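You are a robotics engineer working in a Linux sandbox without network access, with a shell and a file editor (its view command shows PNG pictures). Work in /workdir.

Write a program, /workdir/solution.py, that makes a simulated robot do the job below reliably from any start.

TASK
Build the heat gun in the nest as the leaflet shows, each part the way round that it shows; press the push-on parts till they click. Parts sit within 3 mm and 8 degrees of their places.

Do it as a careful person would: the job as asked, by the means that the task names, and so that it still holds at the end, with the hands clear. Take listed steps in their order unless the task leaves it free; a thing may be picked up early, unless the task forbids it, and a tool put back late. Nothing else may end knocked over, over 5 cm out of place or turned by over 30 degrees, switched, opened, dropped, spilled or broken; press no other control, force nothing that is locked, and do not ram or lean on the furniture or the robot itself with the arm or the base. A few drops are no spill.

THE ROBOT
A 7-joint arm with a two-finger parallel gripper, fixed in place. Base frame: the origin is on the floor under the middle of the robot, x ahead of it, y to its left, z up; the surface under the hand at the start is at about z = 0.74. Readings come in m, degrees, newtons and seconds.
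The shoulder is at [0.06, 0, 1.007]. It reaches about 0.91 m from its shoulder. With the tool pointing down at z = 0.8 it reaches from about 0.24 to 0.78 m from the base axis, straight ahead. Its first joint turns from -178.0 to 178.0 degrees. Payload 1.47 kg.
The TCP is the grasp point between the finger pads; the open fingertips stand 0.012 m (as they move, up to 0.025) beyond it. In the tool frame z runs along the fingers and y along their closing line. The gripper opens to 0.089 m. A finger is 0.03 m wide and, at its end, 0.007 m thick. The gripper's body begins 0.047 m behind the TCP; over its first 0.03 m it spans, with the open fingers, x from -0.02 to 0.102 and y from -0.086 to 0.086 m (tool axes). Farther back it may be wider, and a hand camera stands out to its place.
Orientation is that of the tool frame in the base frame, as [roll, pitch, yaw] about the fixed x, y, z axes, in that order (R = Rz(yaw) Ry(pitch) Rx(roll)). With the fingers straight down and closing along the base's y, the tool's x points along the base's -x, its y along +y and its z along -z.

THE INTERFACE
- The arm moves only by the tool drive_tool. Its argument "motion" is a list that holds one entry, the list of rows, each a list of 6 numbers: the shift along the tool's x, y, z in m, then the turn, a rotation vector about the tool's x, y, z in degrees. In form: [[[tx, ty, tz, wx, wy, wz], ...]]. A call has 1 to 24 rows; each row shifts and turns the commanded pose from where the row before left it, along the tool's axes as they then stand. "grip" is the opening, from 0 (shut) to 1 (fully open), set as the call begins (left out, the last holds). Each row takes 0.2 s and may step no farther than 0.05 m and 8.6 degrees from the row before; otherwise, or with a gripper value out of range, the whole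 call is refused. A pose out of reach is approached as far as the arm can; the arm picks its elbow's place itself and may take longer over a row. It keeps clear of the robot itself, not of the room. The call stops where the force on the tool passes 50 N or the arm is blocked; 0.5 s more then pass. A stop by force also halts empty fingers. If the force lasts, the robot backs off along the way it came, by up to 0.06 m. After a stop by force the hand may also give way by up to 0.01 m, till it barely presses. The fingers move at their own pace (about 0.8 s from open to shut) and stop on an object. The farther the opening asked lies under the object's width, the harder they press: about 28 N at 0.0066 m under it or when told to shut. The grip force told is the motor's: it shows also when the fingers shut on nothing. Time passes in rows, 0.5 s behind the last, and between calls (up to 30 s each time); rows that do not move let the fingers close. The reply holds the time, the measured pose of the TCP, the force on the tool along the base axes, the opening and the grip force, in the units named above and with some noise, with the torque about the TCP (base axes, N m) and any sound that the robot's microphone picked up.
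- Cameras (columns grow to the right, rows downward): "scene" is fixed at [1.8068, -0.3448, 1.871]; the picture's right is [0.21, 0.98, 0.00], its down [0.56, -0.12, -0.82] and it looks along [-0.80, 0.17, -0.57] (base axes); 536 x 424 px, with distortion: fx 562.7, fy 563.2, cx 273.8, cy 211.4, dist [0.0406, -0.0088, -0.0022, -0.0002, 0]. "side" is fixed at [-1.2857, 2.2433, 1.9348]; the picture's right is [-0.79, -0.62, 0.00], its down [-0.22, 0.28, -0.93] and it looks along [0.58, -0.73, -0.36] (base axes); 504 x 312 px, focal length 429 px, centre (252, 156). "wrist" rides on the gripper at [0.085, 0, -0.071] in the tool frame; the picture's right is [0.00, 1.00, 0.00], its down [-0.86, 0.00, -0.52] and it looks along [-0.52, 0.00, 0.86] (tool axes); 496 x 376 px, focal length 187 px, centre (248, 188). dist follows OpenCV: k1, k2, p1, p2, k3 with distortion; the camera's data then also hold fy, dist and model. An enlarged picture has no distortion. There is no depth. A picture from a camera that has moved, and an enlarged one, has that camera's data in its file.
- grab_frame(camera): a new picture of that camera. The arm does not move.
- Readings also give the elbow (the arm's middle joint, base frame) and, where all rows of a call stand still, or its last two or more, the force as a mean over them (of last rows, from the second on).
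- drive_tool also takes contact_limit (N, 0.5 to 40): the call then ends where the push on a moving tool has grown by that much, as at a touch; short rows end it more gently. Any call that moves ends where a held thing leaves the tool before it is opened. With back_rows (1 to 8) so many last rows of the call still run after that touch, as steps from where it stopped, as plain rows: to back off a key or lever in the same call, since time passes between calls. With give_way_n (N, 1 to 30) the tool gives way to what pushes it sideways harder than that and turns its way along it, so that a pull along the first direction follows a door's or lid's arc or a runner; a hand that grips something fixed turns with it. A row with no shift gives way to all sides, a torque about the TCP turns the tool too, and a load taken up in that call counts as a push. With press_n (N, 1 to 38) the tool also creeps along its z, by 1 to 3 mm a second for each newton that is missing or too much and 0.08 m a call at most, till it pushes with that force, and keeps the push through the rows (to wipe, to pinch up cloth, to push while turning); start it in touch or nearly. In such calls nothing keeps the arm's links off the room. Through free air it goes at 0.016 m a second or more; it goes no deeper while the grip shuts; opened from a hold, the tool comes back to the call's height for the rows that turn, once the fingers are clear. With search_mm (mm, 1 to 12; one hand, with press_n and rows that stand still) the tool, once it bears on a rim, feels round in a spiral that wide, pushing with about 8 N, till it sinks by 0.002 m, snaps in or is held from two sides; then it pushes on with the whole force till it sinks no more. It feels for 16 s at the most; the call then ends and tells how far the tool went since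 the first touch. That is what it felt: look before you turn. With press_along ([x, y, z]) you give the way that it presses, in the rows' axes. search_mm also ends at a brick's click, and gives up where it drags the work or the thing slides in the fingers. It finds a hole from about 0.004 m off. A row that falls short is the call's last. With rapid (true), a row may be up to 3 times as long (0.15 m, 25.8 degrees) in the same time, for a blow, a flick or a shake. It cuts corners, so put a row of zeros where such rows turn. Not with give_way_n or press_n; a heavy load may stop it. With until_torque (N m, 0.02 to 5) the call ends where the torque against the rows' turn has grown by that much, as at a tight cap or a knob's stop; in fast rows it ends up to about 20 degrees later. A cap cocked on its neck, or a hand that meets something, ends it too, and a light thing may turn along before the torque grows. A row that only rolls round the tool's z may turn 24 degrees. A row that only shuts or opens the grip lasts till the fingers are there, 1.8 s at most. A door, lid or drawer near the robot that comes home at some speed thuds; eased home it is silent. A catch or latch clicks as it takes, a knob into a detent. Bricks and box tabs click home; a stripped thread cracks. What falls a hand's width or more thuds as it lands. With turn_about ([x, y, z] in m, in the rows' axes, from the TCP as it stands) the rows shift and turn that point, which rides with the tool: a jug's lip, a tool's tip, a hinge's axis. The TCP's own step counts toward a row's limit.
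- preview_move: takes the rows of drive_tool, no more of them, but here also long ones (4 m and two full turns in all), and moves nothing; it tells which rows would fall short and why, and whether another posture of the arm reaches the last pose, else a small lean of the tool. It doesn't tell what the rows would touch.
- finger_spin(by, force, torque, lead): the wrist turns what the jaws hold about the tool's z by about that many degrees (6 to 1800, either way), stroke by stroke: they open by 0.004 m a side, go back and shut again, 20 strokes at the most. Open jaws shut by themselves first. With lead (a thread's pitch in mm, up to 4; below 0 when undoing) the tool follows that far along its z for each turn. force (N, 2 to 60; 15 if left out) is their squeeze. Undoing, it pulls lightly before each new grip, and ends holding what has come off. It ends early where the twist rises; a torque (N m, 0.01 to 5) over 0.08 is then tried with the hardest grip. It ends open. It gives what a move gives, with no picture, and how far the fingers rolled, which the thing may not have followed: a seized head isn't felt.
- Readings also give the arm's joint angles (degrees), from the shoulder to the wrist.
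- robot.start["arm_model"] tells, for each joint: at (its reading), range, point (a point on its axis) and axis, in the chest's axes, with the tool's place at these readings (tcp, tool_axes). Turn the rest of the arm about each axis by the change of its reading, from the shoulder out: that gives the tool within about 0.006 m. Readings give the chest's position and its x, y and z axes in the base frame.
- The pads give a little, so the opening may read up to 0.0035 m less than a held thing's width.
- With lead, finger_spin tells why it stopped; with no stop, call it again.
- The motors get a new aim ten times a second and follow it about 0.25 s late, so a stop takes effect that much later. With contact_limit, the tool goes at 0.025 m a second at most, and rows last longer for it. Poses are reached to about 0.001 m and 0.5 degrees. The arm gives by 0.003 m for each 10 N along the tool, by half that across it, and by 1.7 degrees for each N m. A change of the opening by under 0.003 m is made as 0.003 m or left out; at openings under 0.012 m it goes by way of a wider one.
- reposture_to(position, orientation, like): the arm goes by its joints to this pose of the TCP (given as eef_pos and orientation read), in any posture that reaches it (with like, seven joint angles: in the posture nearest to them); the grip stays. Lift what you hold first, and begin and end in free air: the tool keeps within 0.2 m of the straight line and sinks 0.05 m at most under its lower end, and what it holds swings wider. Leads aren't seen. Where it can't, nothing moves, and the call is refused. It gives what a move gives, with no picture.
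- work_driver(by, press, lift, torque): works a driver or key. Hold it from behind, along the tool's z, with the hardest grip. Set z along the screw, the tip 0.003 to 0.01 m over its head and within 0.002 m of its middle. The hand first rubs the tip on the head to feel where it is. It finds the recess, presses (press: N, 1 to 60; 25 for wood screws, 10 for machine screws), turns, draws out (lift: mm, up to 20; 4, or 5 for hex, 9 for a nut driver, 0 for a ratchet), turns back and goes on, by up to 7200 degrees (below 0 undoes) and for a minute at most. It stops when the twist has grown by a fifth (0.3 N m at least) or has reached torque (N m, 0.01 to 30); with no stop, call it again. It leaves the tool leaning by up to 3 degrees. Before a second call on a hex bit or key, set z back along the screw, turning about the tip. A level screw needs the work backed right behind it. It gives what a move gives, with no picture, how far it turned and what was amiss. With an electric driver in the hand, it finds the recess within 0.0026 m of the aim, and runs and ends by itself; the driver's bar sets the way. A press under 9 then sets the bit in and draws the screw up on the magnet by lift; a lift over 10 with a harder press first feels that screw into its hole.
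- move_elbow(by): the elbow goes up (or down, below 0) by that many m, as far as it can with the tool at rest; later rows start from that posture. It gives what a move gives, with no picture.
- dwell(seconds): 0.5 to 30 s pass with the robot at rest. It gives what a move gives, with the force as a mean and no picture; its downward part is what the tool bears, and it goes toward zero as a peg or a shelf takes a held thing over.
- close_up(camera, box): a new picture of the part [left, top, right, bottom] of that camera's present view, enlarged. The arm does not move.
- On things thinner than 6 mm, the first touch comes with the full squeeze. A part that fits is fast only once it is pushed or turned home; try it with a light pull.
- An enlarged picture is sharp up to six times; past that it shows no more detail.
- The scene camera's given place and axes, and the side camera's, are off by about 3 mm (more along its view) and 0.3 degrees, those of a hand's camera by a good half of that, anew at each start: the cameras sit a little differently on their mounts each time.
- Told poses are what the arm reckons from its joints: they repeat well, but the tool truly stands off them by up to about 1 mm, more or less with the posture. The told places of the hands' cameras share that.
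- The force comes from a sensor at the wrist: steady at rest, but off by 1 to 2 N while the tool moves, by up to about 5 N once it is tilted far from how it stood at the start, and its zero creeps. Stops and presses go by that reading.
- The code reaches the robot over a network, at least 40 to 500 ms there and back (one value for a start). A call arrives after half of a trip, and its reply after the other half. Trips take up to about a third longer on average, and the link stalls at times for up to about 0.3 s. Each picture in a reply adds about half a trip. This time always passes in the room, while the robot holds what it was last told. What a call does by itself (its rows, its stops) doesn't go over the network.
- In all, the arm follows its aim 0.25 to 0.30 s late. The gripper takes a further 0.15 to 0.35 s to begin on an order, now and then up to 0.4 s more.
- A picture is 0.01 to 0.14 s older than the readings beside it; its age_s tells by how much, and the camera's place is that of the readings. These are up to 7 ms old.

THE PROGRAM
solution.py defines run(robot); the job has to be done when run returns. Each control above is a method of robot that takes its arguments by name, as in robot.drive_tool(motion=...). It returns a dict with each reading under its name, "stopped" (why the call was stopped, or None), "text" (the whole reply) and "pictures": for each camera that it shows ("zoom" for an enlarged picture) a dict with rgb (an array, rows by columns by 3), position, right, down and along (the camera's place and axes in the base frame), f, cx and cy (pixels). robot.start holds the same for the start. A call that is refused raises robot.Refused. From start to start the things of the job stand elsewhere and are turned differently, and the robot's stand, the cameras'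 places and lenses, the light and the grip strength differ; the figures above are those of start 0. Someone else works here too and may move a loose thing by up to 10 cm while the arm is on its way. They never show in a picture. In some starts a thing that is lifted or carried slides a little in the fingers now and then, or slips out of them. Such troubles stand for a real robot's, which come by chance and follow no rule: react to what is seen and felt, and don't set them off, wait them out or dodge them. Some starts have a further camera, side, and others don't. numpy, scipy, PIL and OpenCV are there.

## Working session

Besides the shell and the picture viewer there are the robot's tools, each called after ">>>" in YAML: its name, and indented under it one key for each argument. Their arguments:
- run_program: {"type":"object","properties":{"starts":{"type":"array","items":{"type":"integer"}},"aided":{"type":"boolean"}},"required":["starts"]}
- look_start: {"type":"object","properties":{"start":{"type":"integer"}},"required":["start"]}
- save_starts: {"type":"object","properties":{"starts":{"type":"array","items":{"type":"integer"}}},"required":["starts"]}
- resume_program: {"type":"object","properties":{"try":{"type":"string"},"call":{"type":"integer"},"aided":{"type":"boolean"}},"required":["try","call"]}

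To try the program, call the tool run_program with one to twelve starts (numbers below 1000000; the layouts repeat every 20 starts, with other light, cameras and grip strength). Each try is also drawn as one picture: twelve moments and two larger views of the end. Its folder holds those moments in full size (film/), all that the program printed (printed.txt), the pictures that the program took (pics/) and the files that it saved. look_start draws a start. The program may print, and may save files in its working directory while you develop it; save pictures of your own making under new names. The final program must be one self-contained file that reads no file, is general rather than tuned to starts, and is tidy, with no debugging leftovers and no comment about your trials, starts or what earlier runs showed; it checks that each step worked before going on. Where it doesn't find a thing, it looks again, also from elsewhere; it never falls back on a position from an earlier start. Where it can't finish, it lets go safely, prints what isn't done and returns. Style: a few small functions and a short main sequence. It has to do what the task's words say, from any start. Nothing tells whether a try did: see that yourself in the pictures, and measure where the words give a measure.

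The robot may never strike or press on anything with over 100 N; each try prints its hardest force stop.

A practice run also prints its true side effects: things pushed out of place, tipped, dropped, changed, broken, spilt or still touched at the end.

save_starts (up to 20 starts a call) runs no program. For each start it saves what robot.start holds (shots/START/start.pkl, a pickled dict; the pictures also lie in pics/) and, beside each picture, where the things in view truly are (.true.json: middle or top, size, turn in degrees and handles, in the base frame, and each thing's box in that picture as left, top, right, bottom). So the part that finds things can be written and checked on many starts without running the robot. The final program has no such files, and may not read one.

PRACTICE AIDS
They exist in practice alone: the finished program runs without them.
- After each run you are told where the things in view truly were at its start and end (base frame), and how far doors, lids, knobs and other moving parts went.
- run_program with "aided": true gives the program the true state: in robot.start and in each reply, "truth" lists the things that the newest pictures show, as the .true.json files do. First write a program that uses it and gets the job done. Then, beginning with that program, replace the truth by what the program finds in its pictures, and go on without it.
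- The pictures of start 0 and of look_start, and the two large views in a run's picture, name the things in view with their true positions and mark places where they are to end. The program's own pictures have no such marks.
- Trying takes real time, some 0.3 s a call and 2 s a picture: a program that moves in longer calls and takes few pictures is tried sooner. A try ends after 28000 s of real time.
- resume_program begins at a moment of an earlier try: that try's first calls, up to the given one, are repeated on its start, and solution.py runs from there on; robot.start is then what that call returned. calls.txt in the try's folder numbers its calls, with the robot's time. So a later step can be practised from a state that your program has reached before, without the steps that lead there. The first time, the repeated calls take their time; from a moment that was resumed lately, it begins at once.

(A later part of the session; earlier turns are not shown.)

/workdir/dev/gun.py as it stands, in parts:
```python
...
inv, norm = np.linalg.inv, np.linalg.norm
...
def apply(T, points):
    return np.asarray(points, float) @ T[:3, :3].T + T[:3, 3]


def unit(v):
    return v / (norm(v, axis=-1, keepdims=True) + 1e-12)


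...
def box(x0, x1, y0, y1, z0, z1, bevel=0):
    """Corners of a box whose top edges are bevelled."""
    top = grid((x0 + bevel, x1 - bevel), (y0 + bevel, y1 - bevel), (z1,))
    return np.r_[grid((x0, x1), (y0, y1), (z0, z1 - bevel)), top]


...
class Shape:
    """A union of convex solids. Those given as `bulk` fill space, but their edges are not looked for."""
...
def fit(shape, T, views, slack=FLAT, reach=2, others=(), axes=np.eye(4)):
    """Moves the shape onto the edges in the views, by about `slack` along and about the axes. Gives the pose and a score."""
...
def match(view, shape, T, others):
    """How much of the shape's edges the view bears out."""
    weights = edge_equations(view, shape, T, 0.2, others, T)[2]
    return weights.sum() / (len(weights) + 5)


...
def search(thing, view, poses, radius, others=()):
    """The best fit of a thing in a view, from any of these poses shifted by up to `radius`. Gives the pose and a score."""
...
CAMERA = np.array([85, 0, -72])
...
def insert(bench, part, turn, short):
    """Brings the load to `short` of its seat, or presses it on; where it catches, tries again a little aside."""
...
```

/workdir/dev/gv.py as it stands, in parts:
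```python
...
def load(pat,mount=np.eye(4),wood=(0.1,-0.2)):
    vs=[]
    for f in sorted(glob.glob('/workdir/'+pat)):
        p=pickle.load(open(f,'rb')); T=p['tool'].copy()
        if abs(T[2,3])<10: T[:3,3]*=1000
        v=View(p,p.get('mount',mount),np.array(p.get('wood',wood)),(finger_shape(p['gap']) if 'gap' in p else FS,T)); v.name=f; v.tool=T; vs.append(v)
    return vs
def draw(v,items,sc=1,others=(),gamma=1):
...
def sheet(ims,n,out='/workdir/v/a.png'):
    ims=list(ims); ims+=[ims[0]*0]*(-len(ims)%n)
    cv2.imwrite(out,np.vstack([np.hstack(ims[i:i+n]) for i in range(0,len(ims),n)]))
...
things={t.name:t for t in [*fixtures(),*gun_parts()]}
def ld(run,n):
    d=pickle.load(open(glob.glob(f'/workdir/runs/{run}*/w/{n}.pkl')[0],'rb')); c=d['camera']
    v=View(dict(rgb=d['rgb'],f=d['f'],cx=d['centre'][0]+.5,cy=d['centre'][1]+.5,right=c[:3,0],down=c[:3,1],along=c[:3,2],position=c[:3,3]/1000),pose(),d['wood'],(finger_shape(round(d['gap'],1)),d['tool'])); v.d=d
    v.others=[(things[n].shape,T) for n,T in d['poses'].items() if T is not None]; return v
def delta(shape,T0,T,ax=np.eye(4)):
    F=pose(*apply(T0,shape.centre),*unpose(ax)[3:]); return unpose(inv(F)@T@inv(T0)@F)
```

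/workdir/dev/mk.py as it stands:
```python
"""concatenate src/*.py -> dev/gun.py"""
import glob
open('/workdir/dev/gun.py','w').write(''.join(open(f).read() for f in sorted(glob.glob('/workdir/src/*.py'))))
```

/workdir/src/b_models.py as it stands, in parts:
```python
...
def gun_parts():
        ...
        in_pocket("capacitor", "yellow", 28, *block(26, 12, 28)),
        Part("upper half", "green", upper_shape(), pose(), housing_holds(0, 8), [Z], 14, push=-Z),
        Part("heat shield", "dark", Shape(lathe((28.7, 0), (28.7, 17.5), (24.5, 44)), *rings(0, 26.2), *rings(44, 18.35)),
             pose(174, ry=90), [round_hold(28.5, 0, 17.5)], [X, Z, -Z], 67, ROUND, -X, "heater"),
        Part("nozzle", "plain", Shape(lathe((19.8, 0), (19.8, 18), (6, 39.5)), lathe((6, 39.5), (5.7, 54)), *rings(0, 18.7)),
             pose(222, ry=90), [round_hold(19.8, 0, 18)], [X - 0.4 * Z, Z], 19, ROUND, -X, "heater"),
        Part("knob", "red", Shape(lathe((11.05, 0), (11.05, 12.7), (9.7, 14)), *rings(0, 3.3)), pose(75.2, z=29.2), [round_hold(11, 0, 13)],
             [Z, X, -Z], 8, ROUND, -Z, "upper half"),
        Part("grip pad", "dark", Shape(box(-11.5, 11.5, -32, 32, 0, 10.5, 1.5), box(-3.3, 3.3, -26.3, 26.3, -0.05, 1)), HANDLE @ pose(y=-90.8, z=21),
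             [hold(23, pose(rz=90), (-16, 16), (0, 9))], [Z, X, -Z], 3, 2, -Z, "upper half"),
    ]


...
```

```bash
cd /workdir; sed -n 1128,1200p runs/033_start4/log.txt | cut -c1-230; cat dev/show.py; python dev/show.py 033_start4 f611 f613 f623 623 -c 2
```

```text
> fit_part grip pad
 > build_in grip pad
  > plan_seating grip pad
   plan grip pad 0.8s merit 10.0 w23 spread 6.0 short 0.0 tip [72.6 -86.5 23.9] z [0.00 -0.00 -1.00] x [0.26 0.97 -0.00] pick [-0 0 62] place [-0 0 -34]
  > take grip pad
   > sight grip pad
    #610 t1284 24r [-334.3 357.4 12.4] {'grip': 0.394} -> [297.3 -315.6 860.0] F[0.1 0.2 -0.6] M[-0.03 0.02 -0.01] J[-27 -4 -68 43] g35.7/0 
       lack(gun) [-0.56 -0.57 0.13] [0.10 0.10 -0.05]
    #612 t1286 9r [74.8 -0.3 73.1]  -> [368.9 -291.6 786.6] F[0.0 0.0 -0.3] M[0.00 -0.01 -0.01] J[-20 8 -67 32] g35.7/0 
    fit grip pad [611, 613] [-0.09 -0.05 -0.22 -0.11 0.16 -0.04] score 0.56 [0.58 0.56]
   #614 t1289 4r [-0.3 -0.1 10.1]  -> [368.5 -292.4 776.5] F[0.0 0.3 -0.4] M[-0.05 0.01 -0.02] J[-20 9 -68 30] g35.7/0 
      lack(gun) [-0.79 -0.64 0.21] [-0.01 -0.15 0.09]
   #615 t1290 3r [-0.1 -0.3 -0.1]  -> [367.6 -291.0 776.5] F[0.0 0.3 -0.4] M[-0.05 0.00 -0.01] J[-20 9 -68 30] g35.7/0 
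      lack(gun) [0.61 0.26 0.21] [-0.01 -0.15 -0.01]
   #616 t1291 3r [0.0 0.2 -0.1]  -> [368.2 -292.2 776.3] F[0.1 0.3 -0.6] M[-0.05 0.01 -0.01] J[-20 9 -68 30] g35.7/0 
      lack(gun) [-0.59 -0.34 0.41] [-0.01 -0.15 0.09]
   #617 t1293 3r [-0.0 -0.2 -0.1]  -> [368.2 -291.5 776.2] F[0.2 0.2 -0.5] M[-0.04 0.03 -0.01] J[-20 9 -68 30] g35.7/0 
      lack(gun) [0.11 -0.34 0.51] [-0.01 -0.15 0.09]
   #618 t1294 4r [-0.1 0.0 9.7] {'contact_limit': 6} -> [368.3 -291.5 767.1] F[0.1 0.3 -0.3] M[-0.05 0.03 -0.01] J[-19 10 -69 29] g35.7/0 
      lack(gun) [0.11 -0.44 -0.29] [-0.01 -0.15 -0.01]
   #619 t1296 1r [0.0 0.0 0.0] {'grip': 0.0} -> [368.0 -291.5 767.2] F[0.0 0.3 -0.4] M[-0.04 -0.03 -0.01] J[-19 10 -69 29] g22.1/28 
  > line_up grip pad
   > sight upper half
    #620 t1302 24r [61.5 -355.5 -108.3]  -> [394.3 87.7 874.9] F[0.1 0.2 -0.3] M[-0.03 0.01 -0.01] J[12 4 20 47] g22.1/28 
    #621 t1303 6r [-48.5 -50.1 -0.2]  -> [356.4 145.8 875.9] F[0.1 0.1 -0.7] M[0.00 0.01 -0.02] J[19 9 34 48] g22.1/28 
       lack(gun) [-0.31 0.46 -0.45] [0.12 0.10 0.11]
    > measure_hold 
     fit grip pad [623] [-0.37 0.49 0.27 0.42 -0.11 -0.31] score 0.60 [0.63]
    #624 t1307 7r [75.4 -1.0 21.6]  -> [430.4 127.9 853.8] F[-0.1 0.2 -0.9] M[-0.03 -0.01 -0.02] J[17 1 34 42] g22.8/28 
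    fit upper half [622, 625] [1.21 0.71 -1.62 1.00 -0.18 -0.32] score 0.78 [0.78 0.66]
   > measure_hold 
    fit grip pad [626] [2.40 0.10 -3.20 0.18 2.60 0.05] score 0.62 [0.65]
  > insert grip pad
   #627 t1310 5r [-1.2 0.6 12.7]  -> [429.0 127.7 842.0] F[-0.2 0.1 2.9] M[-0.06 -0.04 -0.01] J[17 1 33 42] g22.8/28 
      lack(gun) [0.20 -0.35 -0.88] [0.12 0.09 0.21]
   #628 t1311 3r [-0.1 0.1 0.3]  -> [428.4 127.5 842.0] F[0.1 0.3 2.6] M[-0.04 -0.03 -0.01] J[17 2 33 42] g22.8/28 
      lack(gun) [0.00 0.21 -0.87] [0.11 -0.01 -0.29]
   #629 t1313 5r [0.2 -0.1 6.0] {'contact_limit': 5} -> [428.6 127.6 842.1] F[-0.4 0.2 1.5] M[-0.04 -0.02 -0.02] J[17 2 33 42] g22.8/28 stopped in row 3: the force on the tool changed by as much as was asked; the commanded pose no
      lack(gun) [0.11 0.05 -6.67] [0.11 0.09 -0.29]
   #630 t1314 1r [0.0 0.1 -0.0]  -> [428.7 127.5 842.1] F[0.0 0.3 -0.2] M[-0.03 0.00 -0.02] J[16 2 32 42] g22.8/28 
   > measure_hold 
    fit grip pad [631] [0.04 0.02 -0.05 0.03 0.23 0.03] score 0.64 [0.66]
   #632 t1316 1r [-0.8 0.0 1.1]  -> [428.4 127.7 842.0] F[1.0 -0.5 1.4] M[-0.04 -0.06 -0.02] J[17 1 33 42] g22.8/28 
   #633 t1317 3r [-0.2 0.1 0.3]  -> [427.6 127.4 841.9] F[-0.4 0.2 4.1] M[-0.03 -0.06 -0.01] J[17 2 32 42] g22.8/28 
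      lack(gun) [-0.25 0.28 -0.81] [-0.01 0.06 0.18]
   #634 t1318 4r [0.2 -0.1 5.7] {'contact_limit': 5} -> [427.5 127.4 842.1] F[-0.3 0.2 1.9] M[-0.04 -0.01 -0.01] J[17 2 32 42] g22.8/28 stopped in row 3: the force on the tool changed by as much as was asked; the commanded pose no
      lack(gun) [-0.28 0.44 -6.71] [0.09 0.16 0.19]
   #635 t1319 1r [0.3 -0.3 -0.0]  -> [427.9 127.4 842.1] F[-0.5 0.2 1.4] M[-0.05 -0.03 -0.01] J[17 2 32 42] g22.8/28 
   > measure_hold 
    fit grip pad [636] [0.06 0.01 -0.01 0.04 -0.11 -0.00] score 0.63 [0.66]
   #637 t1321 1r [1.5 -0.1 1.0]  -> [428.4 127.5 842.0] F[-2.2 0.5 2.8] M[-0.03 0.00 -0.01] J[17 2 33 42] g22.8/28 
   #638 t1322 3r [0.3 -0.0 0.3]  -> [429.6 127.4 841.8] F[-2.2 -0.6 4.5] M[-0.04 -0.02 -0.01] J[17 1 33 42] g22.8/28 
      lack(gun) [0.06 -0.42 -0.72] [-0.06 -0.32 -0.42]
   #639 t1324 3r [-0.0 0.0 0.0]  -> [429.9 127.4 841.9] F[-0.3 -0.3 3.5] M[-0.03 -0.07 -0.02] J[16 2 33 42] g22.8/28 
      lack(gun) [0.12 -0.64 -0.83] [-0.15 -0.12 0.08]
   #640 t1325 3r [-0.2 0.1 0.3]  -> [430.0 127.6 841.9] F[-1.7 -0.4 4.3] M[-0.03 -0.05 -0.02] J[16 2 33 42] g22.8/28 
      lack(gun) [0.33 -0.70 -0.83] [-0.15 -0.02 0.08]
   #641 t1326 3r [-0.0 0.0 0.0]  -> [429.4 127.6 841.9] F[-0.8 -0.1 4.1] M[-0.05 -0.07 -0.02] J[16 2 33 42] g22.8/28 
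      lack(gun) [0.34 -0.10 -0.82] [-0.15 -0.02 0.08]
   #642 t1328 4r [0.1 -0.1 5.7] {'contact_limit': 5} -> [429.5 127.5 842.0] F[-0.5 0.3 1.9] M[-0.07 -0.01 -0.01] J[16 2 33 42] g22.8/28 stopped in row 3: the force on the tool changed by as much as was asked; the commanded pose no
      lack(gun) [0.20 -0.15 -6.63] [-0.05 0.08 0.08]
   #643 t1329 1r [-0.1 0.2 -0.1]  -> [429.7 127.4 842.1] F[-0.6 -0.1 1.5] M[-0.04 0.00 -0.01] J[16 2 32 42] g22.8/27 
   > measure_hold 
    fit grip pad [644] [0.04 -0.01 0.00 0.05 -0.15 -0.01] score 0.64 [0.67]
   #645 t1330 1r [-1.0 -0.6 1.0]  -> [429.0 127.5 842.0] F[0.7 -0.5 1.6] M[-0.06 -0.04 -0.02] J[17 2 33 42] g22.8/28 
   #646 t1332 3r [-0.2 -0.2 0.3]  -> [428.4 128.0 841.8] F[-0.9 -1.8 4.3] M[-0.07 -0.03 -0.02] J[17 2 33 42] g22.8/28 
      lack(gun) [-0.16 0.14 -0.72] [-0.20 -0.17 -0.11]
   #647 t1333 4r [0.1 -0.1 5.7] {'contact_limit': 5} -> [428.4 128.1 842.0] F[-0.5 -0.2 1.5] M[-0.04 -0.03 -0.02] J[17 2 33 42] g22.8/28 stopped in row 4: the force on the tool changed by as much as was asked; the commanded pose n
      lack(gun) [-0.09 0.19 -6.62] [-0.10 -0.07 -0.11]
   #648 t1334 1r [0.2 -0.2 -0.1]  -> [428.7 128.0 842.0] F[-0.4 -0.2 1.0] M[-0.03 -0.01 -0.02] J[17 2 33 42] g22.8/28 
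   > measure_hold 
    fit grip pad [649] [-0.03 0.01 -0.07 0.02 0.19 0.02] score 0.63 [0.66]
   #650 t1336 1r [0.1 1.3 1.0]  -> [428.5 127.1 842.2] F[0.8 0.8 1.7] M[0.00 -0.04 -0.02] J[17 1 33 42] g22.8/28 
"""show.py RUN n1 n2 ... [-c cols] [-s scale]: sheet of fit overlays (f123) or raw pictures (123)"""
import sys,cv2,pickle,numpy as np,glob
a=sys.argv[1:]; cols=3; sc=1
if '-c' in a: i=a.index('-c'); cols=int(a[i+1]); del a[i:i+2]
if '-s' in a: i=a.index('-s'); sc=float(a[i+1]); del a[i:i+2]
d=(glob.glob(f'/workdir/runs/{a[0]}')+glob.glob(f'/workdir/runs/{a[0]}_*'))[0]; ims=[]
for n in a[1:]:
    im=cv2.imread(f'{d}/fit/{n[1:]}.png') if n[0]=='f' else np.ascontiguousarray(pickle.load(open(f'{d}/w/{n}.pkl','rb'))['rgb'][...,::-1])
    im=cv2.resize(im,None,fx=sc,fy=sc,interpolation=cv2.INTER_CUBIC if sc>1 else cv2.INTER_AREA)
    cv2.putText(im,n,(4,16),0,.55,(0,0,255),2); ims.append(im)
cols=min(cols,len(ims)); ims+=[ims[0]*0]*(-len(ims)%cols)
cv2.imwrite('/workdir/v/a.png',np.vstack([np.hstack(ims[i:i+cols]) for i in range(0,len(ims),cols)]))
```

```bash
cd /workdir; python dev/show.py 033_start4 611 613 623 626 f611 f613 f623 f626 -c 4
```

```text
(no output)
```

View /workdir/v/a.png

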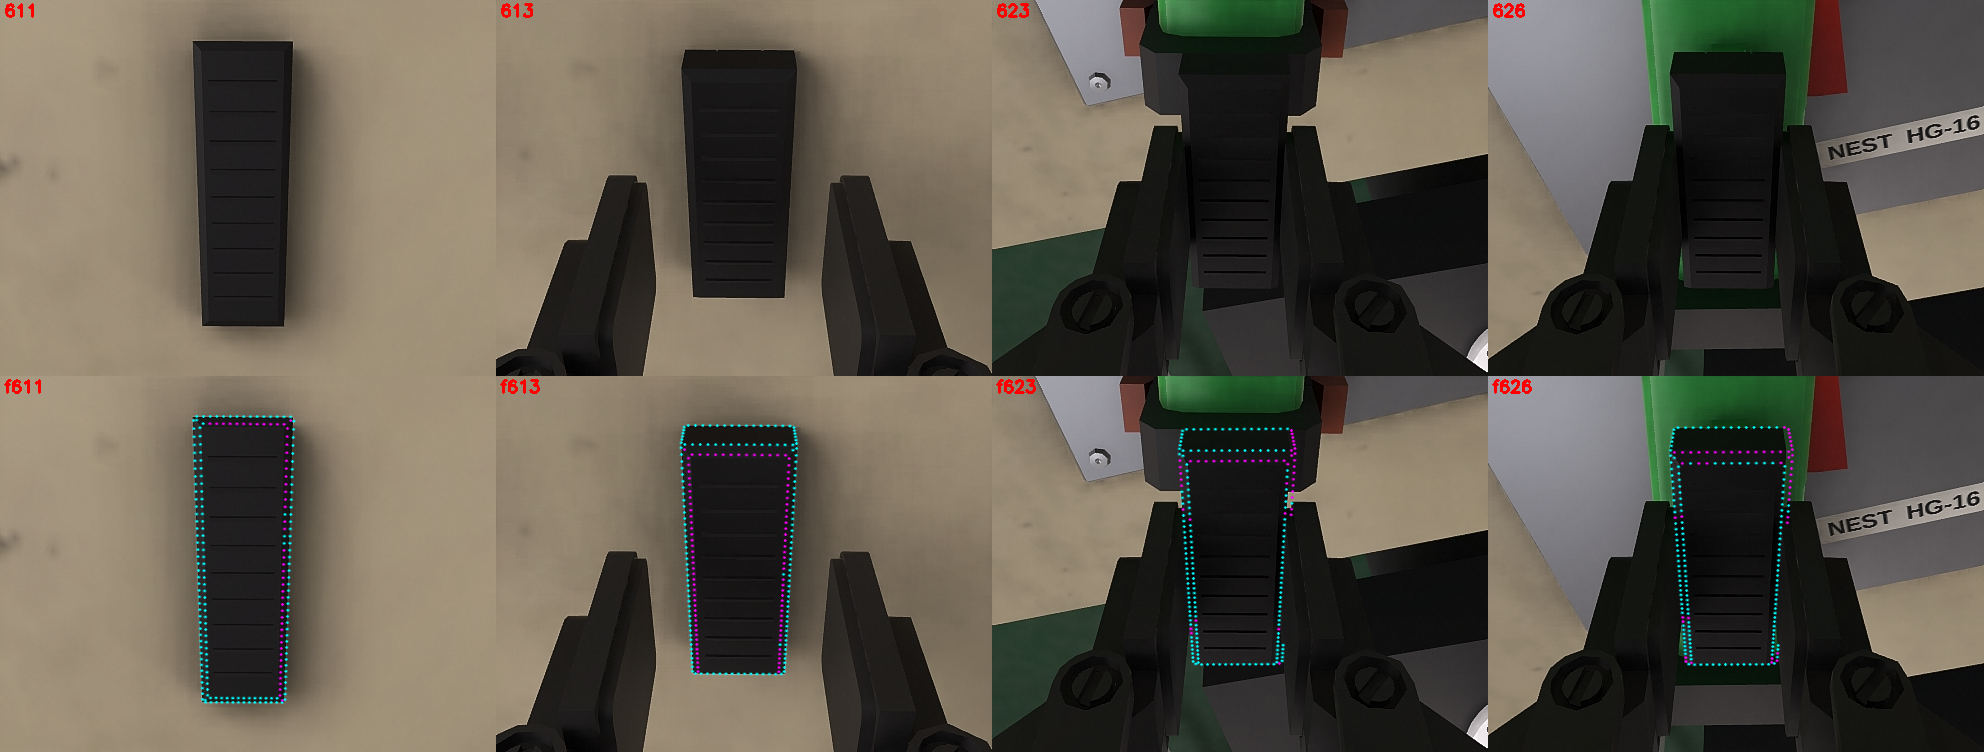

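```bash
cd /workdir; cat dev/gv.py; cat dev/pf.py | head -60; cat > /tmp/z.py <<'E'
import sys; sys.path.insert(0,'/workdir/dev')
import pickle,cv2,numpy as np
ims=[]
for n in (611,613,626):
    im=pickle.load(open(f'/workdir/runs/033_start4/w/{n}.pkl','rb'))['rgb'][20:340,150:350,::-1]
    im=np.clip(im.astype(float)*4,0,255).astype(np.uint8)
    ims.append(cv2.resize(im,None,fx=3,fy=3,interpolation=cv2.INTER_CUBIC))
cv2.imwrite('/workdir/v/a.png',np.hstack(ims))
E
python /tmp/z.py
```

```text
import mk
from gun import *
import pickle,glob,time,tr
np.set_printoptions(precision=2,suppress=True,linewidth=170)
M15=pose(-.1,.22,2.43,.14,-.05,.04)
FS=finger_shape(88.8)
def load(pat,mount=np.eye(4),wood=(0.1,-0.2)):
    vs=[]
    for f in sorted(glob.glob('/workdir/'+pat)):
        p=pickle.load(open(f,'rb')); T=p['tool'].copy()
        if abs(T[2,3])<10: T[:3,3]*=1000
        v=View(p,p.get('mount',mount),np.array(p.get('wood',wood)),(finger_shape(p['gap']) if 'gap' in p else FS,T)); v.name=f; v.tool=T; vs.append(v)
    return vs
def draw(v,items,sc=1,others=(),gamma=1):
    im=cv2.resize(np.ascontiguousarray(v.rgb[...,::-1]),None,fx=sc,fy=sc,interpolation=cv2.INTER_CUBIC)
    if gamma!=1: im=(255*(im/255.)**gamma).astype('uint8')
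    for s,T in items:
        if T is None: continue
        p,n=v.seen(s,T,others)
        if len(p)<3: continue
        o,w=v.edge_offsets(v.project(p),n,max(.8,.15*v.f/norm(v.eye-p.mean(0))))
        for u,ww in zip(v.project(p),w):
            cv2.circle(im,tuple((((u+.5)*sc-.5)*16).astype(int)),12,(255,255,0) if ww>.4 else (255,0,255),-1,cv2.LINE_AA,4)
    return im
def sheet(ims,n,out='/workdir/v/a.png'):
    ims=list(ims); ims+=[ims[0]*0]*(-len(ims)%n)
    cv2.imwrite(out,np.vstack([np.hstack(ims[i:i+n]) for i in range(0,len(ims),n)]))
NAMES={'lower half':'lower housing half','heater':'heater cartridge','motor':'fan motor','switch':'trigger switch','board':'speed board','cutout':'ceramic cutout','inlet':'mains inlet','capacitor':'block capacitor','upper half':'upper housing half','nozzle':'spot nozzle','knob':'heat knob'}
WOOD={0:(.07,-.16),2:(.075,-.11),5:(.12,-.2),13:(.11,-.2),19:(.135,-.28),6:(.093,-.2)}
things={t.name:t for t in [*fixtures(),*gun_parts()]}
def ld(run,n):
    d=pickle.load(open(glob.glob(f'/workdir/runs/{run}*/w/{n}.pkl')[0],'rb')); c=d['camera']
    v=View(dict(rgb=d['rgb'],f=d['f'],cx=d['centre'][0]+.5,cy=d['centre'][1]+.5,right=c[:3,0],down=c[:3,1],along=c[:3,2],position=c[:3,3]/1000),pose(),d['wood'],(finger_shape(round(d['gap'],1)),d['tool'])); v.d=d
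    v.others=[(things[n].shape,T) for n,T in d['poses'].items() if T is not None]; return v
def delta(shape,T0,T,ax=np.eye(4)):
    F=pose(*apply(T0,shape.centre),*unpose(ax)[3:]); return unpose(inv(F)@T@inv(T0)@F)
"""parametric model fit: build(P)->Shape"""
from dv import *
from scipy.spatial import cKDTree
M15=pose(-.1,.22,2.43,.14,-.05,.04)
def pfit(build,P,T,views,free=(1,1,0,0,0,1),reaches=(1.5,1,.7,.5,.35,.25,.2,.15),others=(),shift=0.3):
    P=dict(P); keys=list(P); K=len(keys); nv=len(views); cams=[v.camera.copy() for v in views]
    sig=np.r_[np.array(free)*5+1e-5,[3]*K,[shift+1e-5]*(3*nv)]; moved=np.zeros(len(sig))
    for reach in reaches:
        s=build(P); E=s.edges; tree=cKDTree(E[:,0]); D=[]
        def feat(E): 
            t=E[:,1]; return np.c_[E[:,0],5*(t[:,:,None]*t[:,None,:]).reshape(-1,9),5*(E[:,2]+E[:,3])]
        F=feat(E)
        for k in keys:
            E2=build({**P,k:P[k]+0.03}).edges; _,j=cKDTree(feat(E2)).query(F); d=E2[j,0]-E[:,0]
            d-=(d*E2[j,1]).sum(1)[:,None]*E2[j,1]; d/=0.03; d[norm(d,axis=1)>4]=0; D.append(d)
        D=np.array(D).reshape(K,-1,3) if K else np.zeros((0,len(E),3))
        H=np.diag(sig**-2); b=-moved*sig**-2; sc=[]
        for i,v in enumerate(views):
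            q,n,o,w=edge_match(v,s,T,reach,others); C=v.camera[:3,:3]
            if not len(q): continue
            g=np.c_[n,-(n*q[:,:2]).sum(1)/q[:,2]]@C.T; X=apply(v.camera,q); _,j=tree.query(apply(inv(T),X))
            J=np.zeros((len(q),len(sig))); J[:,:6]=np.c_[g,np.radians(np.cross(X-T[:3,3],g))]
            J[:,6:6+K]=np.einsum('kni,ni->nk',D[:,j],g@T[:3,:3]); J[:,6+K+3*i:9+K+3*i]=-g
            Jw=J.T*w/(.3+reach)**2; H+=Jw@J; b+=Jw@(o*q[:,2]/v.f); sc.append(w.mean())
        d=np.linalg.solve(H,b); moved+=d
        T=pose(*(T[:3,3]+d[:3]),*d[3:6])@pose(0,0,0,*unpose(T)[3:])
        for i,k in enumerate(keys): P[k]+=d[6+i]
        for i,v in enumerate(views): v.camera=pose(*d[6+K+3*i:9+K+3*i])@v.camera
    print(unpose(T),round(np.mean(sc),2),' '.join(f'{k}={v:.2f}' for k,v in P.items()))
    return build(P),T
class A(dict):
    __getattr__=dict.__getitem__
def S(f,**k): return lambda P: Shape(*[('',p) for p in f(A(P))],**k)
def crop(v,s,T,size=300):
    im=draw(v,[(s,T)]); return cv2.resize(im[:,60:436],(size,size),interpolation=cv2.INTER_AREA)
```

View /workdir/v/a.png

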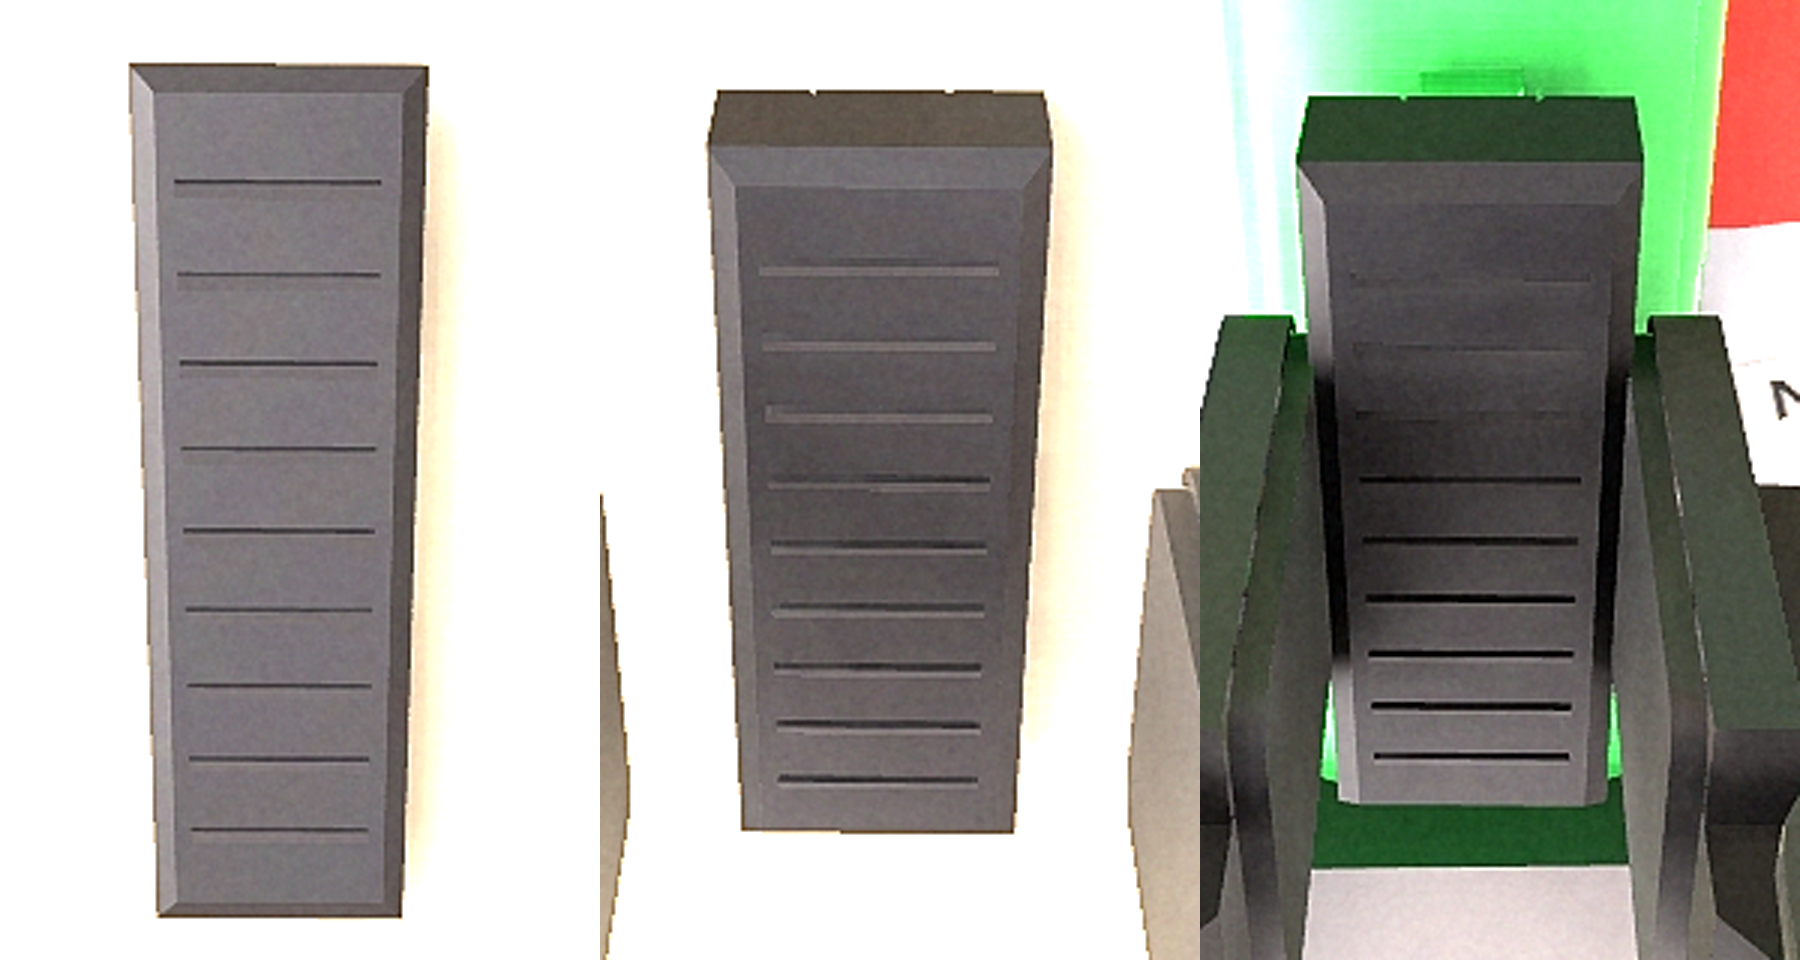

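```bash
cd /workdir; cat > dev/t20.py <<'E'
from gv import *
import re,itertools
# pad views at take
sets=[]
for run in sorted(glob.glob('/workdir/runs/03[0-3]_*')):
    L=open(run+'/log.txt').read()
    m=re.search(r'> take grip pad.*?fit grip pad \[(\d+), (\d+)\]',L,re.S)
    if m:
        r=run.split('/')[-1]; sets.append([ld(r,int(m[1])),ld(r,int(m[2]))])
print(len(sets))
def ev(w,l,h,b):
    s=Shape(box(-w/2,w/2,-l/2,l/2,0,h,b)); out=[]
    for vs in sets:
        T,sc=fit(s,vs[0].d['poses']['grip pad'],vs,(3,3,.5,.3,.3,5),1)
        out.append(np.mean([match(v,s,T,()) for v in vs]))
    return np.mean(out)
P=[23,64,10.5,1.5]
for it in range(2):
  for i in (3,2,0,1):
    c=[P[i]+d for d in (-.6,-.3,0,.3,.6)]; r=[ev(*P[:i],x,*P[i+1:]) for x in c]; print(i,np.round(c,1),np.round(r,3)); P[i]=c[int(np.argmax(r))]
print(P)
E
cd dev; time python t20.py
```

```text
Traceback (most recent call last):
  File "/workdir/dev/t20.py", line 6, in <module>
    L=open(run+'/log.txt').read()
      ~~~~^^^^^^^^^^^^^^^^
FileNotFoundError: [Errno 2] No such file or directory: '/workdir/runs/030_start0/log.txt'

real	0m1.074s
user	0m1.028s
sys	0m0.090s
```

```bash
cd /workdir/dev; sed -i "s/03\[0-3\]_\*/03[1-3]_*/" t20.py; time python t20.py
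```

```text
4
3 [0.9 1.2 1.5 1.8 2.1] [0.48 0.49 0.58 0.73 0.74]
2 [ 9.9 10.2 10.5 10.8 11.1] [0.72 0.73 0.74 0.75 0.75]
0 [22.4 22.7 23.  23.3 23.6] [0.57 0.7  0.75 0.74 0.65]
1 [63.4 63.7 64.  64.3 64.6] [0.7  0.73 0.75 0.74 0.71]
3 [1.5 1.8 2.1 2.4 2.7] [0.57 0.72 0.75 0.61 0.51]
2 [10.5 10.8 11.1 11.4 11.7] [0.74 0.75 0.75 0.75 0.74]
0 [22.4 22.7 23.  23.3 23.6] [0.57 0.7  0.75 0.74 0.65]
1 [63.4 63.7 64.  64.3 64.6] [0.7  0.73 0.75 0.74 0.71]
[23, 64, 11.1, 2.1]
real	0m7.810s
user	0m7.895s
sys	0m0.100s
```

```bash
cd /workdir; sed -i 's/box(-11.5, 11.5, -32, 32, 0, 10.5, 1.5)/box(-11.5, 11.5, -32, 32, 0, 11, 2)/' src/b_models.py; cat > dev/t21.py <<'E'
from gv import *
import re,collections
st=collections.defaultdict(list)
for run in sorted(glob.glob('/workdir/runs/03[1-9]_*')):
    L=open(run+'/log.txt').read().split('\n'); r=run.split('/')[-1]
    for i,l in enumerate(L):
        if '> measure_hold' in l:
            m=re.search(r'fit (.*?) \[(\d+)\] \[(.*?)\] score (\S+)',L[i+1])
            if not m: continue
            d=np.array(m[3].split(),float); st[m[1]].append(float(m[4]))
            if norm(d[:3])>1 or abs(d[4])>2:
                v=ld(r,int(m[2])); T=v.d['tool']; th=things[m[1]]; c=apply(v.d['held'],th.shape.centre); los=unit(c-CAMERA); g=-T[2,:3]
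                print(r,m[1],m[2],d,m[4],f'los {d[:3]@los:.1f} across {norm(np.cross(d[:3],los)):.1f} | grav {d[:3]@g:.1f} off {norm(np.cross(d[:3],g)):.1f}')
for k,v in st.items(): print(k,len(v),np.percentile(v,[0,10,50]))
E
cd dev; python t21.py
```

```text
032_start1 lower half 114 [-0.18  0.16  1.29 -0.08 -0.07  0.17] 0.62 los 1.3 across 0.3 | grav 1.3 off 0.2
032_start1 cutout 532 [-1.53  0.02  0.62 -0.   -0.85 -0.02] 0.66 los 1.5 across 0.7 | grav 0.6 off 1.5
032_start1 upper half 669 [-1.69  0.07 -1.63 -0.38  0.96  0.21] 0.44 los -1.4 across 1.9 | grav -1.3 off 2.0
032_start1 grip pad 773 [ 2.23 -0.17 -3.19 -0.43  2.97 -0.28] 0.63 los -3.9 across 0.5 | grav -3.2 off 2.2
032_start3 vane ring 145 [ 2.77 -0.07  0.27  0.04 -2.71 -0.04] 0.68 los -1.5 across 2.3 | grav 0.3 off 2.8
032_start3 fan wheel 267 [-0.73 -0.02 -0.89  0.02  1.21  0.06] 0.71 los -0.0 across 1.2 | grav -1.1 off 0.2
032_start3 cutout 418 [-1.05 -0.01  0.5  -0.29 -1.17 -0.09] 0.70 los 1.1 across 0.4 | grav 0.3 off 1.1
032_start3 knob 639 [-1.19  0.02 -2.54 -0.1  -1.95  0.  ] 0.69 los -1.0 across 2.6 | grav -2.5 off 1.2
032_start3 grip pad 663 [-1.59 -0.34  1.59 -0.31 -1.62  0.64] 0.52 los 2.2 across 0.4 | grav 1.6 off 1.6
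033_start4 fan wheel 183 [-0.9   0.03 -0.98 -0.    0.83  0.02] 0.77 los -0.0 across 1.3 | grav -1.3 off 0.1
033_start4 fan wheel 196 [-1.25  0.01  1.62 -0.33  2.87 -0.37] 0.69 los 2.0 across 0.0 | grav 1.6 off 1.3
033_start4 air grille 247 [-1.38 -0.14  0.84  0.31  2.31 -0.53] 0.66 los 1.5 across 0.6 | grav 0.8 off 1.4
033_start4 heat shield 537 [-0.02 -0.08  1.39  0.12 -0.04 -0.13] 0.72 los 1.0 across 1.0 | grav 1.4 off 0.1
033_start4 knob 599 [ -1.1    0.08  -3.76  -0.11 -23.26   0.  ] 0.73 los -2.0 across 3.4 | grav -3.8 off 1.1
033_start4 grip pad 626 [ 2.4   0.1  -3.2   0.18  2.6   0.05] 0.62 los -4.0 across 0.4 | grav -3.2 off 2.4
033_start4 grip pad 713 [2.68 0.46 0.72 0.47 3.47 0.13] 0.52 los -1.3 across 2.5 | grav 0.7 off 2.7
033_start4 grip pad 716 [ 0.45 -0.   -2.77  0.29  2.85  0.24] 0.54 los -2.4 across 1.5 | grav -2.7 off 0.6
033_start4 grip pad 732 [-1.72  0.12 -1.29  0.33 -5.77 -0.62] 0.66 los 0.2 across 2.1 | grav -1.4 off 1.6
033_start4 grip pad 822 [-2.95 -0.06  4.96  0.08  1.87 -0.11] 0.55 los 5.6 across 1.2 | grav 5.0 off 2.8
033_start4 grip pad 825 [ 1.54 -0.04 -2.2  -0.15  1.9  -0.08] 0.61 los -2.7 across 0.3 | grav -2.2 off 1.6
033_start4 grip pad 834 [ 3.39  0.   -3.05 -0.14  1.45 -0.04] 0.53 los -4.5 across 0.5 | grav -2.9 off 3.5
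033_start4 grip pad 859 [ 1.87  0.11  0.69  0.28 -1.27  1.03] 0.51 los -0.7 across 1.9 | grav 1.0 off 1.7
033_start4 grip pad 958 [ 2.71 -0.22  1.84 -0.3  -4.34 -0.78] 0.48 los -0.4 across 3.3 | grav 2.3 off 2.4
033_start4 grip pad 961 [ 3.1  -0.2  -5.19  0.21  3.2  -0.6 ] 0.46 los -6.0 across 1.0 | grav -4.9 off 3.6
033_start4 grip pad 969 [-1.89  0.04  1.04  0.08 -1.1   1.65] 0.42 los 2.0 across 0.7 | grav 0.7 off 2.0
033_start4 grip pad 1072 [ 2.63 -0.26 -0.18 -0.44  8.9   0.05] 0.39 los -1.8 across 1.9 | grav -0.2 off 2.6
033_start4 grip pad 1075 [ 1.49 -0.35 -2.94 -0.76  5.39 -0.67] 0.48 los -3.2 across 0.7 | grav -2.7 off 1.9
033_start4 grip pad 1083 [-1.54 -0.17  0.89 -1.16  2.42  0.16] 0.58 los 1.7 across 0.7 | grav 0.5 off 1.7
033_start4 grip pad 1164 [-3.71  0.46  4.5   0.05 -2.27  0.36] 0.62 los 5.8 across 0.5 | grav 2.5 off 5.3
033_start4 grip pad 1183 [ 0.11 -0.24  0.88 -0.33  7.6  -0.37] 0.49 los 0.6 across 0.7 | grav 0.9 off 0.3
033_start5 switch 300 [-0.64  0.04  1.61 -0.04 -0.95  0.06] 0.71 los 1.6 across 0.7 | grav 1.6 off 0.6
033_start5 board 322 [ 0.68  0.03  0.78 -0.07  0.23 -0.03] 0.70 los 0.1 across 1.0 | grav 0.8 off 0.7
033_start5 upper half 464 [ 0.38 -0.16 -2.65 -0.25  0.85  0.04] 0.65 los -2.7 across 0.2 | grav -2.7 off 0.4
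033_start5 upper half 476 [-3.54  0.49 -2.22 -1.55  0.53  0.07] 0.40 los -1.6 across 3.9 | grav -2.3 off 3.6
033_start5 nozzle 551 [-1.23 -0.03  0.76  0.24 -0.58 -0.  ] 0.57 los 1.4 across 0.4 | grav 0.8 off 1.2
033_start5 grip pad 600 [-1.02 -0.47  1.33 -0.29 -1.01  0.41] 0.54 los 1.7 across 0.5 | grav 1.3 off 1.1
033_start5 grip pad 603 [ 3.11 -0.12 -4.12 -0.1   3.61 -0.49] 0.60 los -5.1 across 0.5 | grav -4.2 off 3.1
033_start5 grip pad 729 [ 2.09 -0.07 -3.6   0.01  0.18 -0.1 ] 0.63 los -4.1 across 0.9 | grav -3.7 off 1.9
033_start6 motor 196 [-1.19  0.12  1.75  0.24  0.45 -0.12] 0.67 los 2.0 across 0.5 | grav 1.9 off 0.9
033_start6 inlet 398 [-0.67  0.04  1.02 -0.19 -0.81 -0.08] 0.66 los 1.2 across 0.2 | grav 1.0 off 0.7
lower half 12 [0.54 0.57 0.58]
heater 12 [0.57 0.62 0.64]
vane ring 38 [0.65 0.66 0.68]
motor 10 [0.58 0.61 0.64]
fan wheel 20 [0.64 0.65 0.69]
air grille 10 [0.62 0.62 0.66]
trigger 10 [0.64 0.65 0.67]
switch 10 [0.65 0.67 0.69]
board 11 [0.65 0.66 0.7 ]
cutout 10 [0.6  0.62 0.66]
inlet 11 [0.61 0.61 0.66]
capacitor 10 [0.75 0.76 0.78]
upper half 12 [0.4  0.46 0.65]
heat shield 8 [0.64 0.65 0.68]
nozzle 9 [0.54 0.56 0.6 ]
knob 10 [0.66 0.67 0.69]
grip pad 107 [0.39 0.47 0.57]
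```

```bash
cd /workdir; cat > dev/t22.py <<'E'
from gv import *
import re,collections
st=collections.defaultdict(list)
for run in sorted(glob.glob('/workdir/runs/03[1-9]_*')):
    L=open(run+'/log.txt').read().split('\n'); r=run.split('/')[-1]; first=False
    for i,l in enumerate(L):
        if '> take' in l: first=True
        if '> measure_hold' in l and first:
            first=False
            m=re.search(r'fit (.*?) \[(\d+)\] \[(.*?)\] score (\S+)',L[i+1])
            if not m or len(st[m[1]])>8: continue
            v=ld(r,int(m[2])); T=v.d['tool']; th=things[m[1]]; c=apply(v.d['held'],th.shape.centre); los=unit(c-CAMERA); ac=np.cross(Y,los)
            U=T@v.d['held']; oth=[(things[n].shape,P) for n,P in v.d['poses'].items() if P is not None and n!=m[1]]
            V=U
            for k in range(3): V,s=fit(th.shape,V,[v],(3,.5,3,.5,2,.5),1.5 if k==0 else .4,oth,T)
            d=delta(th.shape,U,V,T); st[m[1]].append((d[:3]@los,d[:3]@ac,d[1],d[4],s))
for k,v in st.items():
    v=np.array(v); print(f'{k:12s} los',np.round(v[:,0],1),'across',np.round(v[:,1],1),'y',np.round(np.median(v[:,2]),2),'ry',np.round(np.median(v[:,3]),1),'s',np.round(np.median(v[:,4]),2))
E
cd dev; python t22.py
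```

```text
lower half   los [1.3 0.  0.6 0.  1.1 0.1] across [ 0.3  0.5 -0.5  0.1  0.4  0.2] y 0.09 ry 0.2 s 0.58
heater       los [ 0.7 -0.7  1.1 -0.6 -0.9  2.1] across [-0.1 -0.2 -0.2 -0.1 -1.2 -0. ] y 0.03 ry -0.1 s 0.67
vane ring    los [-0.3 -0.4 -2.2  0.9 -0.4 -0.9  0.1] across [ 0.  -0.1  2.3  0.3 -0.9 -0.3  0.2] y -0.07 ry 0.1 s 0.71
motor        los [0.9 1.2 1.7 0.7 2.2] across [-0.3 -0.  -0.9 -1.   0.5] y -0.02 ry -0.1 s 0.67
fan wheel    los [ 0.6  0.4 -0.5  1.1 -0.1  2.   0.2  0.7 -0.2] across [-0.8  0.3 -1.3  0.5 -1.4 -0.1 -0.4  0.4 -0.8] y -0.0 ry 0.5 s 0.72
air grille   los [ 1.6 -0.8  1.4  0.1  1.6] across [-0.2 -0.4 -0.5 -0.2  0.1] y -0.1 ry 0.2 s 0.67
trigger      los [-0.4  1.   0.3  0.7  0.6] across [ 0.2 -0.4 -0.7  0.1  0.4] y -0.0 ry 0.1 s 0.71
switch       los [ 1.  -0.2  0.8  1.7  1.1] across [-0.2 -0.6 -0.7  0.7  0.2] y 0.04 ry -0.9 s 0.72
board        los [ 0.2 -0.2 -0.1  1.1 -0.2] across [ 0.1  0.  -0.2  1.1  0.4] y 0.03 ry 0.2 s 0.71
cutout       los [1.6 1.2 1.2 0.5 1.2] across [-0.7 -0.4 -0.5 -0.4  0. ] y 0.02 ry -0.8 s 0.68
inlet        los [1.5 1.5 1.2 1.2 1.3] across [ 0.1 -0.2  0.   0.3  0.2] y 0.04 ry -0.8 s 0.66
capacitor    los [ 0.4 -0.4  0.5 -0.4 -0.3] across [-0.1 -0.2 -0.9 -0.1  0.4] y 0.01 ry -0.7 s 0.78
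upper half   los [-1.   0.4  0.8  1.1 -0.4] across [-0.2  0.8 -0.7  0.5 -0. ] y -0.11 ry 0.1 s 0.64
heat shield  los [-0.   0.2  1.   0. ] across [ 0.2 -0.1  1.   0. ] y -0.02 ry 0.0 s 0.67
nozzle       los [-0.1 -0.  -0.3  0.2  0.2] across [ 0.4  0.4  0.2 -0.3  0.8] y -0.01 ry -0.2 s 0.62
knob         los [-0.2  1.   0.4 -0.8] across [-0.   0.5 -0.5 -0.5] y 0.03 ry 0.7 s 0.7
grip pad     los [ 2.6  3.7  3.9  4.8  4.1  5.1 -2.1 -0.7  0.2] across [ 0.2 -0.   0.1 -0.5 -0.7  0.8 -0.2 -0.1  0.5] y -0.12 ry -1.4 s 0.64
```

```bash
cd /workdir; cat > dev/t23.py <<'E'
from gv import *
import re,itertools
sets=[]
for run in sorted(glob.glob('/workdir/runs/03[1-3]_*')):
    L=open(run+'/log.txt').read()
    m=re.search(r'> take grip pad.*?> measure_hold \n *fit grip pad \[(\d+)\]',L,re.S)
    if m:
        r=run.split('/')[-1]; sets.append(ld(r,int(m[1]))); print(r,m[1],sets[-1].d['gap'])
def ev(w,l,h,b,ret=False):
    s=Shape(box(-w/2,w/2,-l/2,l/2,0,h,b)); out=[];ims=[]
    for v in sets:
        T,sc=fit(s,v.d['tool']@v.d['held'],[v],(.3,.3,.3,.3,1,.3),1,(),v.d['tool'])
        out.append(match(v,s,T,())); 
        if ret: ims.append(draw(v,[(s,T)],2,gamma=.45)[:,250:750])
    if ret: sheet(ims,4)
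    return np.mean(out)
P=[23,64,11,2]
for it in range(2):
  for i in (0,3,2,1):
    c=[P[i]+d for d in (-.9,-.6,-.3,0,.3,.6)]; r=[ev(*P[:i],x,*P[i+1:]) for x in c]; print(i,np.round(c,1),np.round(r,3)); P[i]=c[int(np.argmax(r))]
print(P); ev(23,64,11,2,True)
E
cd dev; python t23.py
```

```text
032_start1 770 22.4
032_start3 663 22.1
033_start4 623 22.1
033_start5 600 22.1
0 [22.1 22.4 22.7 23.  23.3 23.6] [0.7  0.69 0.61 0.48 0.48 0.55]
3 [1.1 1.4 1.7 2.  2.3 2.6] [0.52 0.52 0.65 0.7  0.58 0.47]
2 [10.1 10.4 10.7 11.  11.3 11.6] [0.66 0.68 0.7  0.7  0.7  0.69]
1 [63.1 63.4 63.7 64.  64.3 64.6] [0.69 0.7  0.7  0.7  0.7  0.7 ]
0 [21.2 21.5 21.8 22.1 22.4 22.7] [0.42 0.56 0.68 0.7  0.68 0.58]
3 [1.1 1.4 1.7 2.  2.3 2.6] [0.51 0.5  0.64 0.7  0.59 0.47]
2 [10.1 10.4 10.7 11.  11.3 11.6] [0.68 0.7  0.71 0.7  0.69 0.68]
1 [63.7 64.  64.3 64.6 64.9 65.2] [0.69 0.7  0.7  0.71 0.7  0.7 ]
[22.1, 64.6, 10.7, 2]
```

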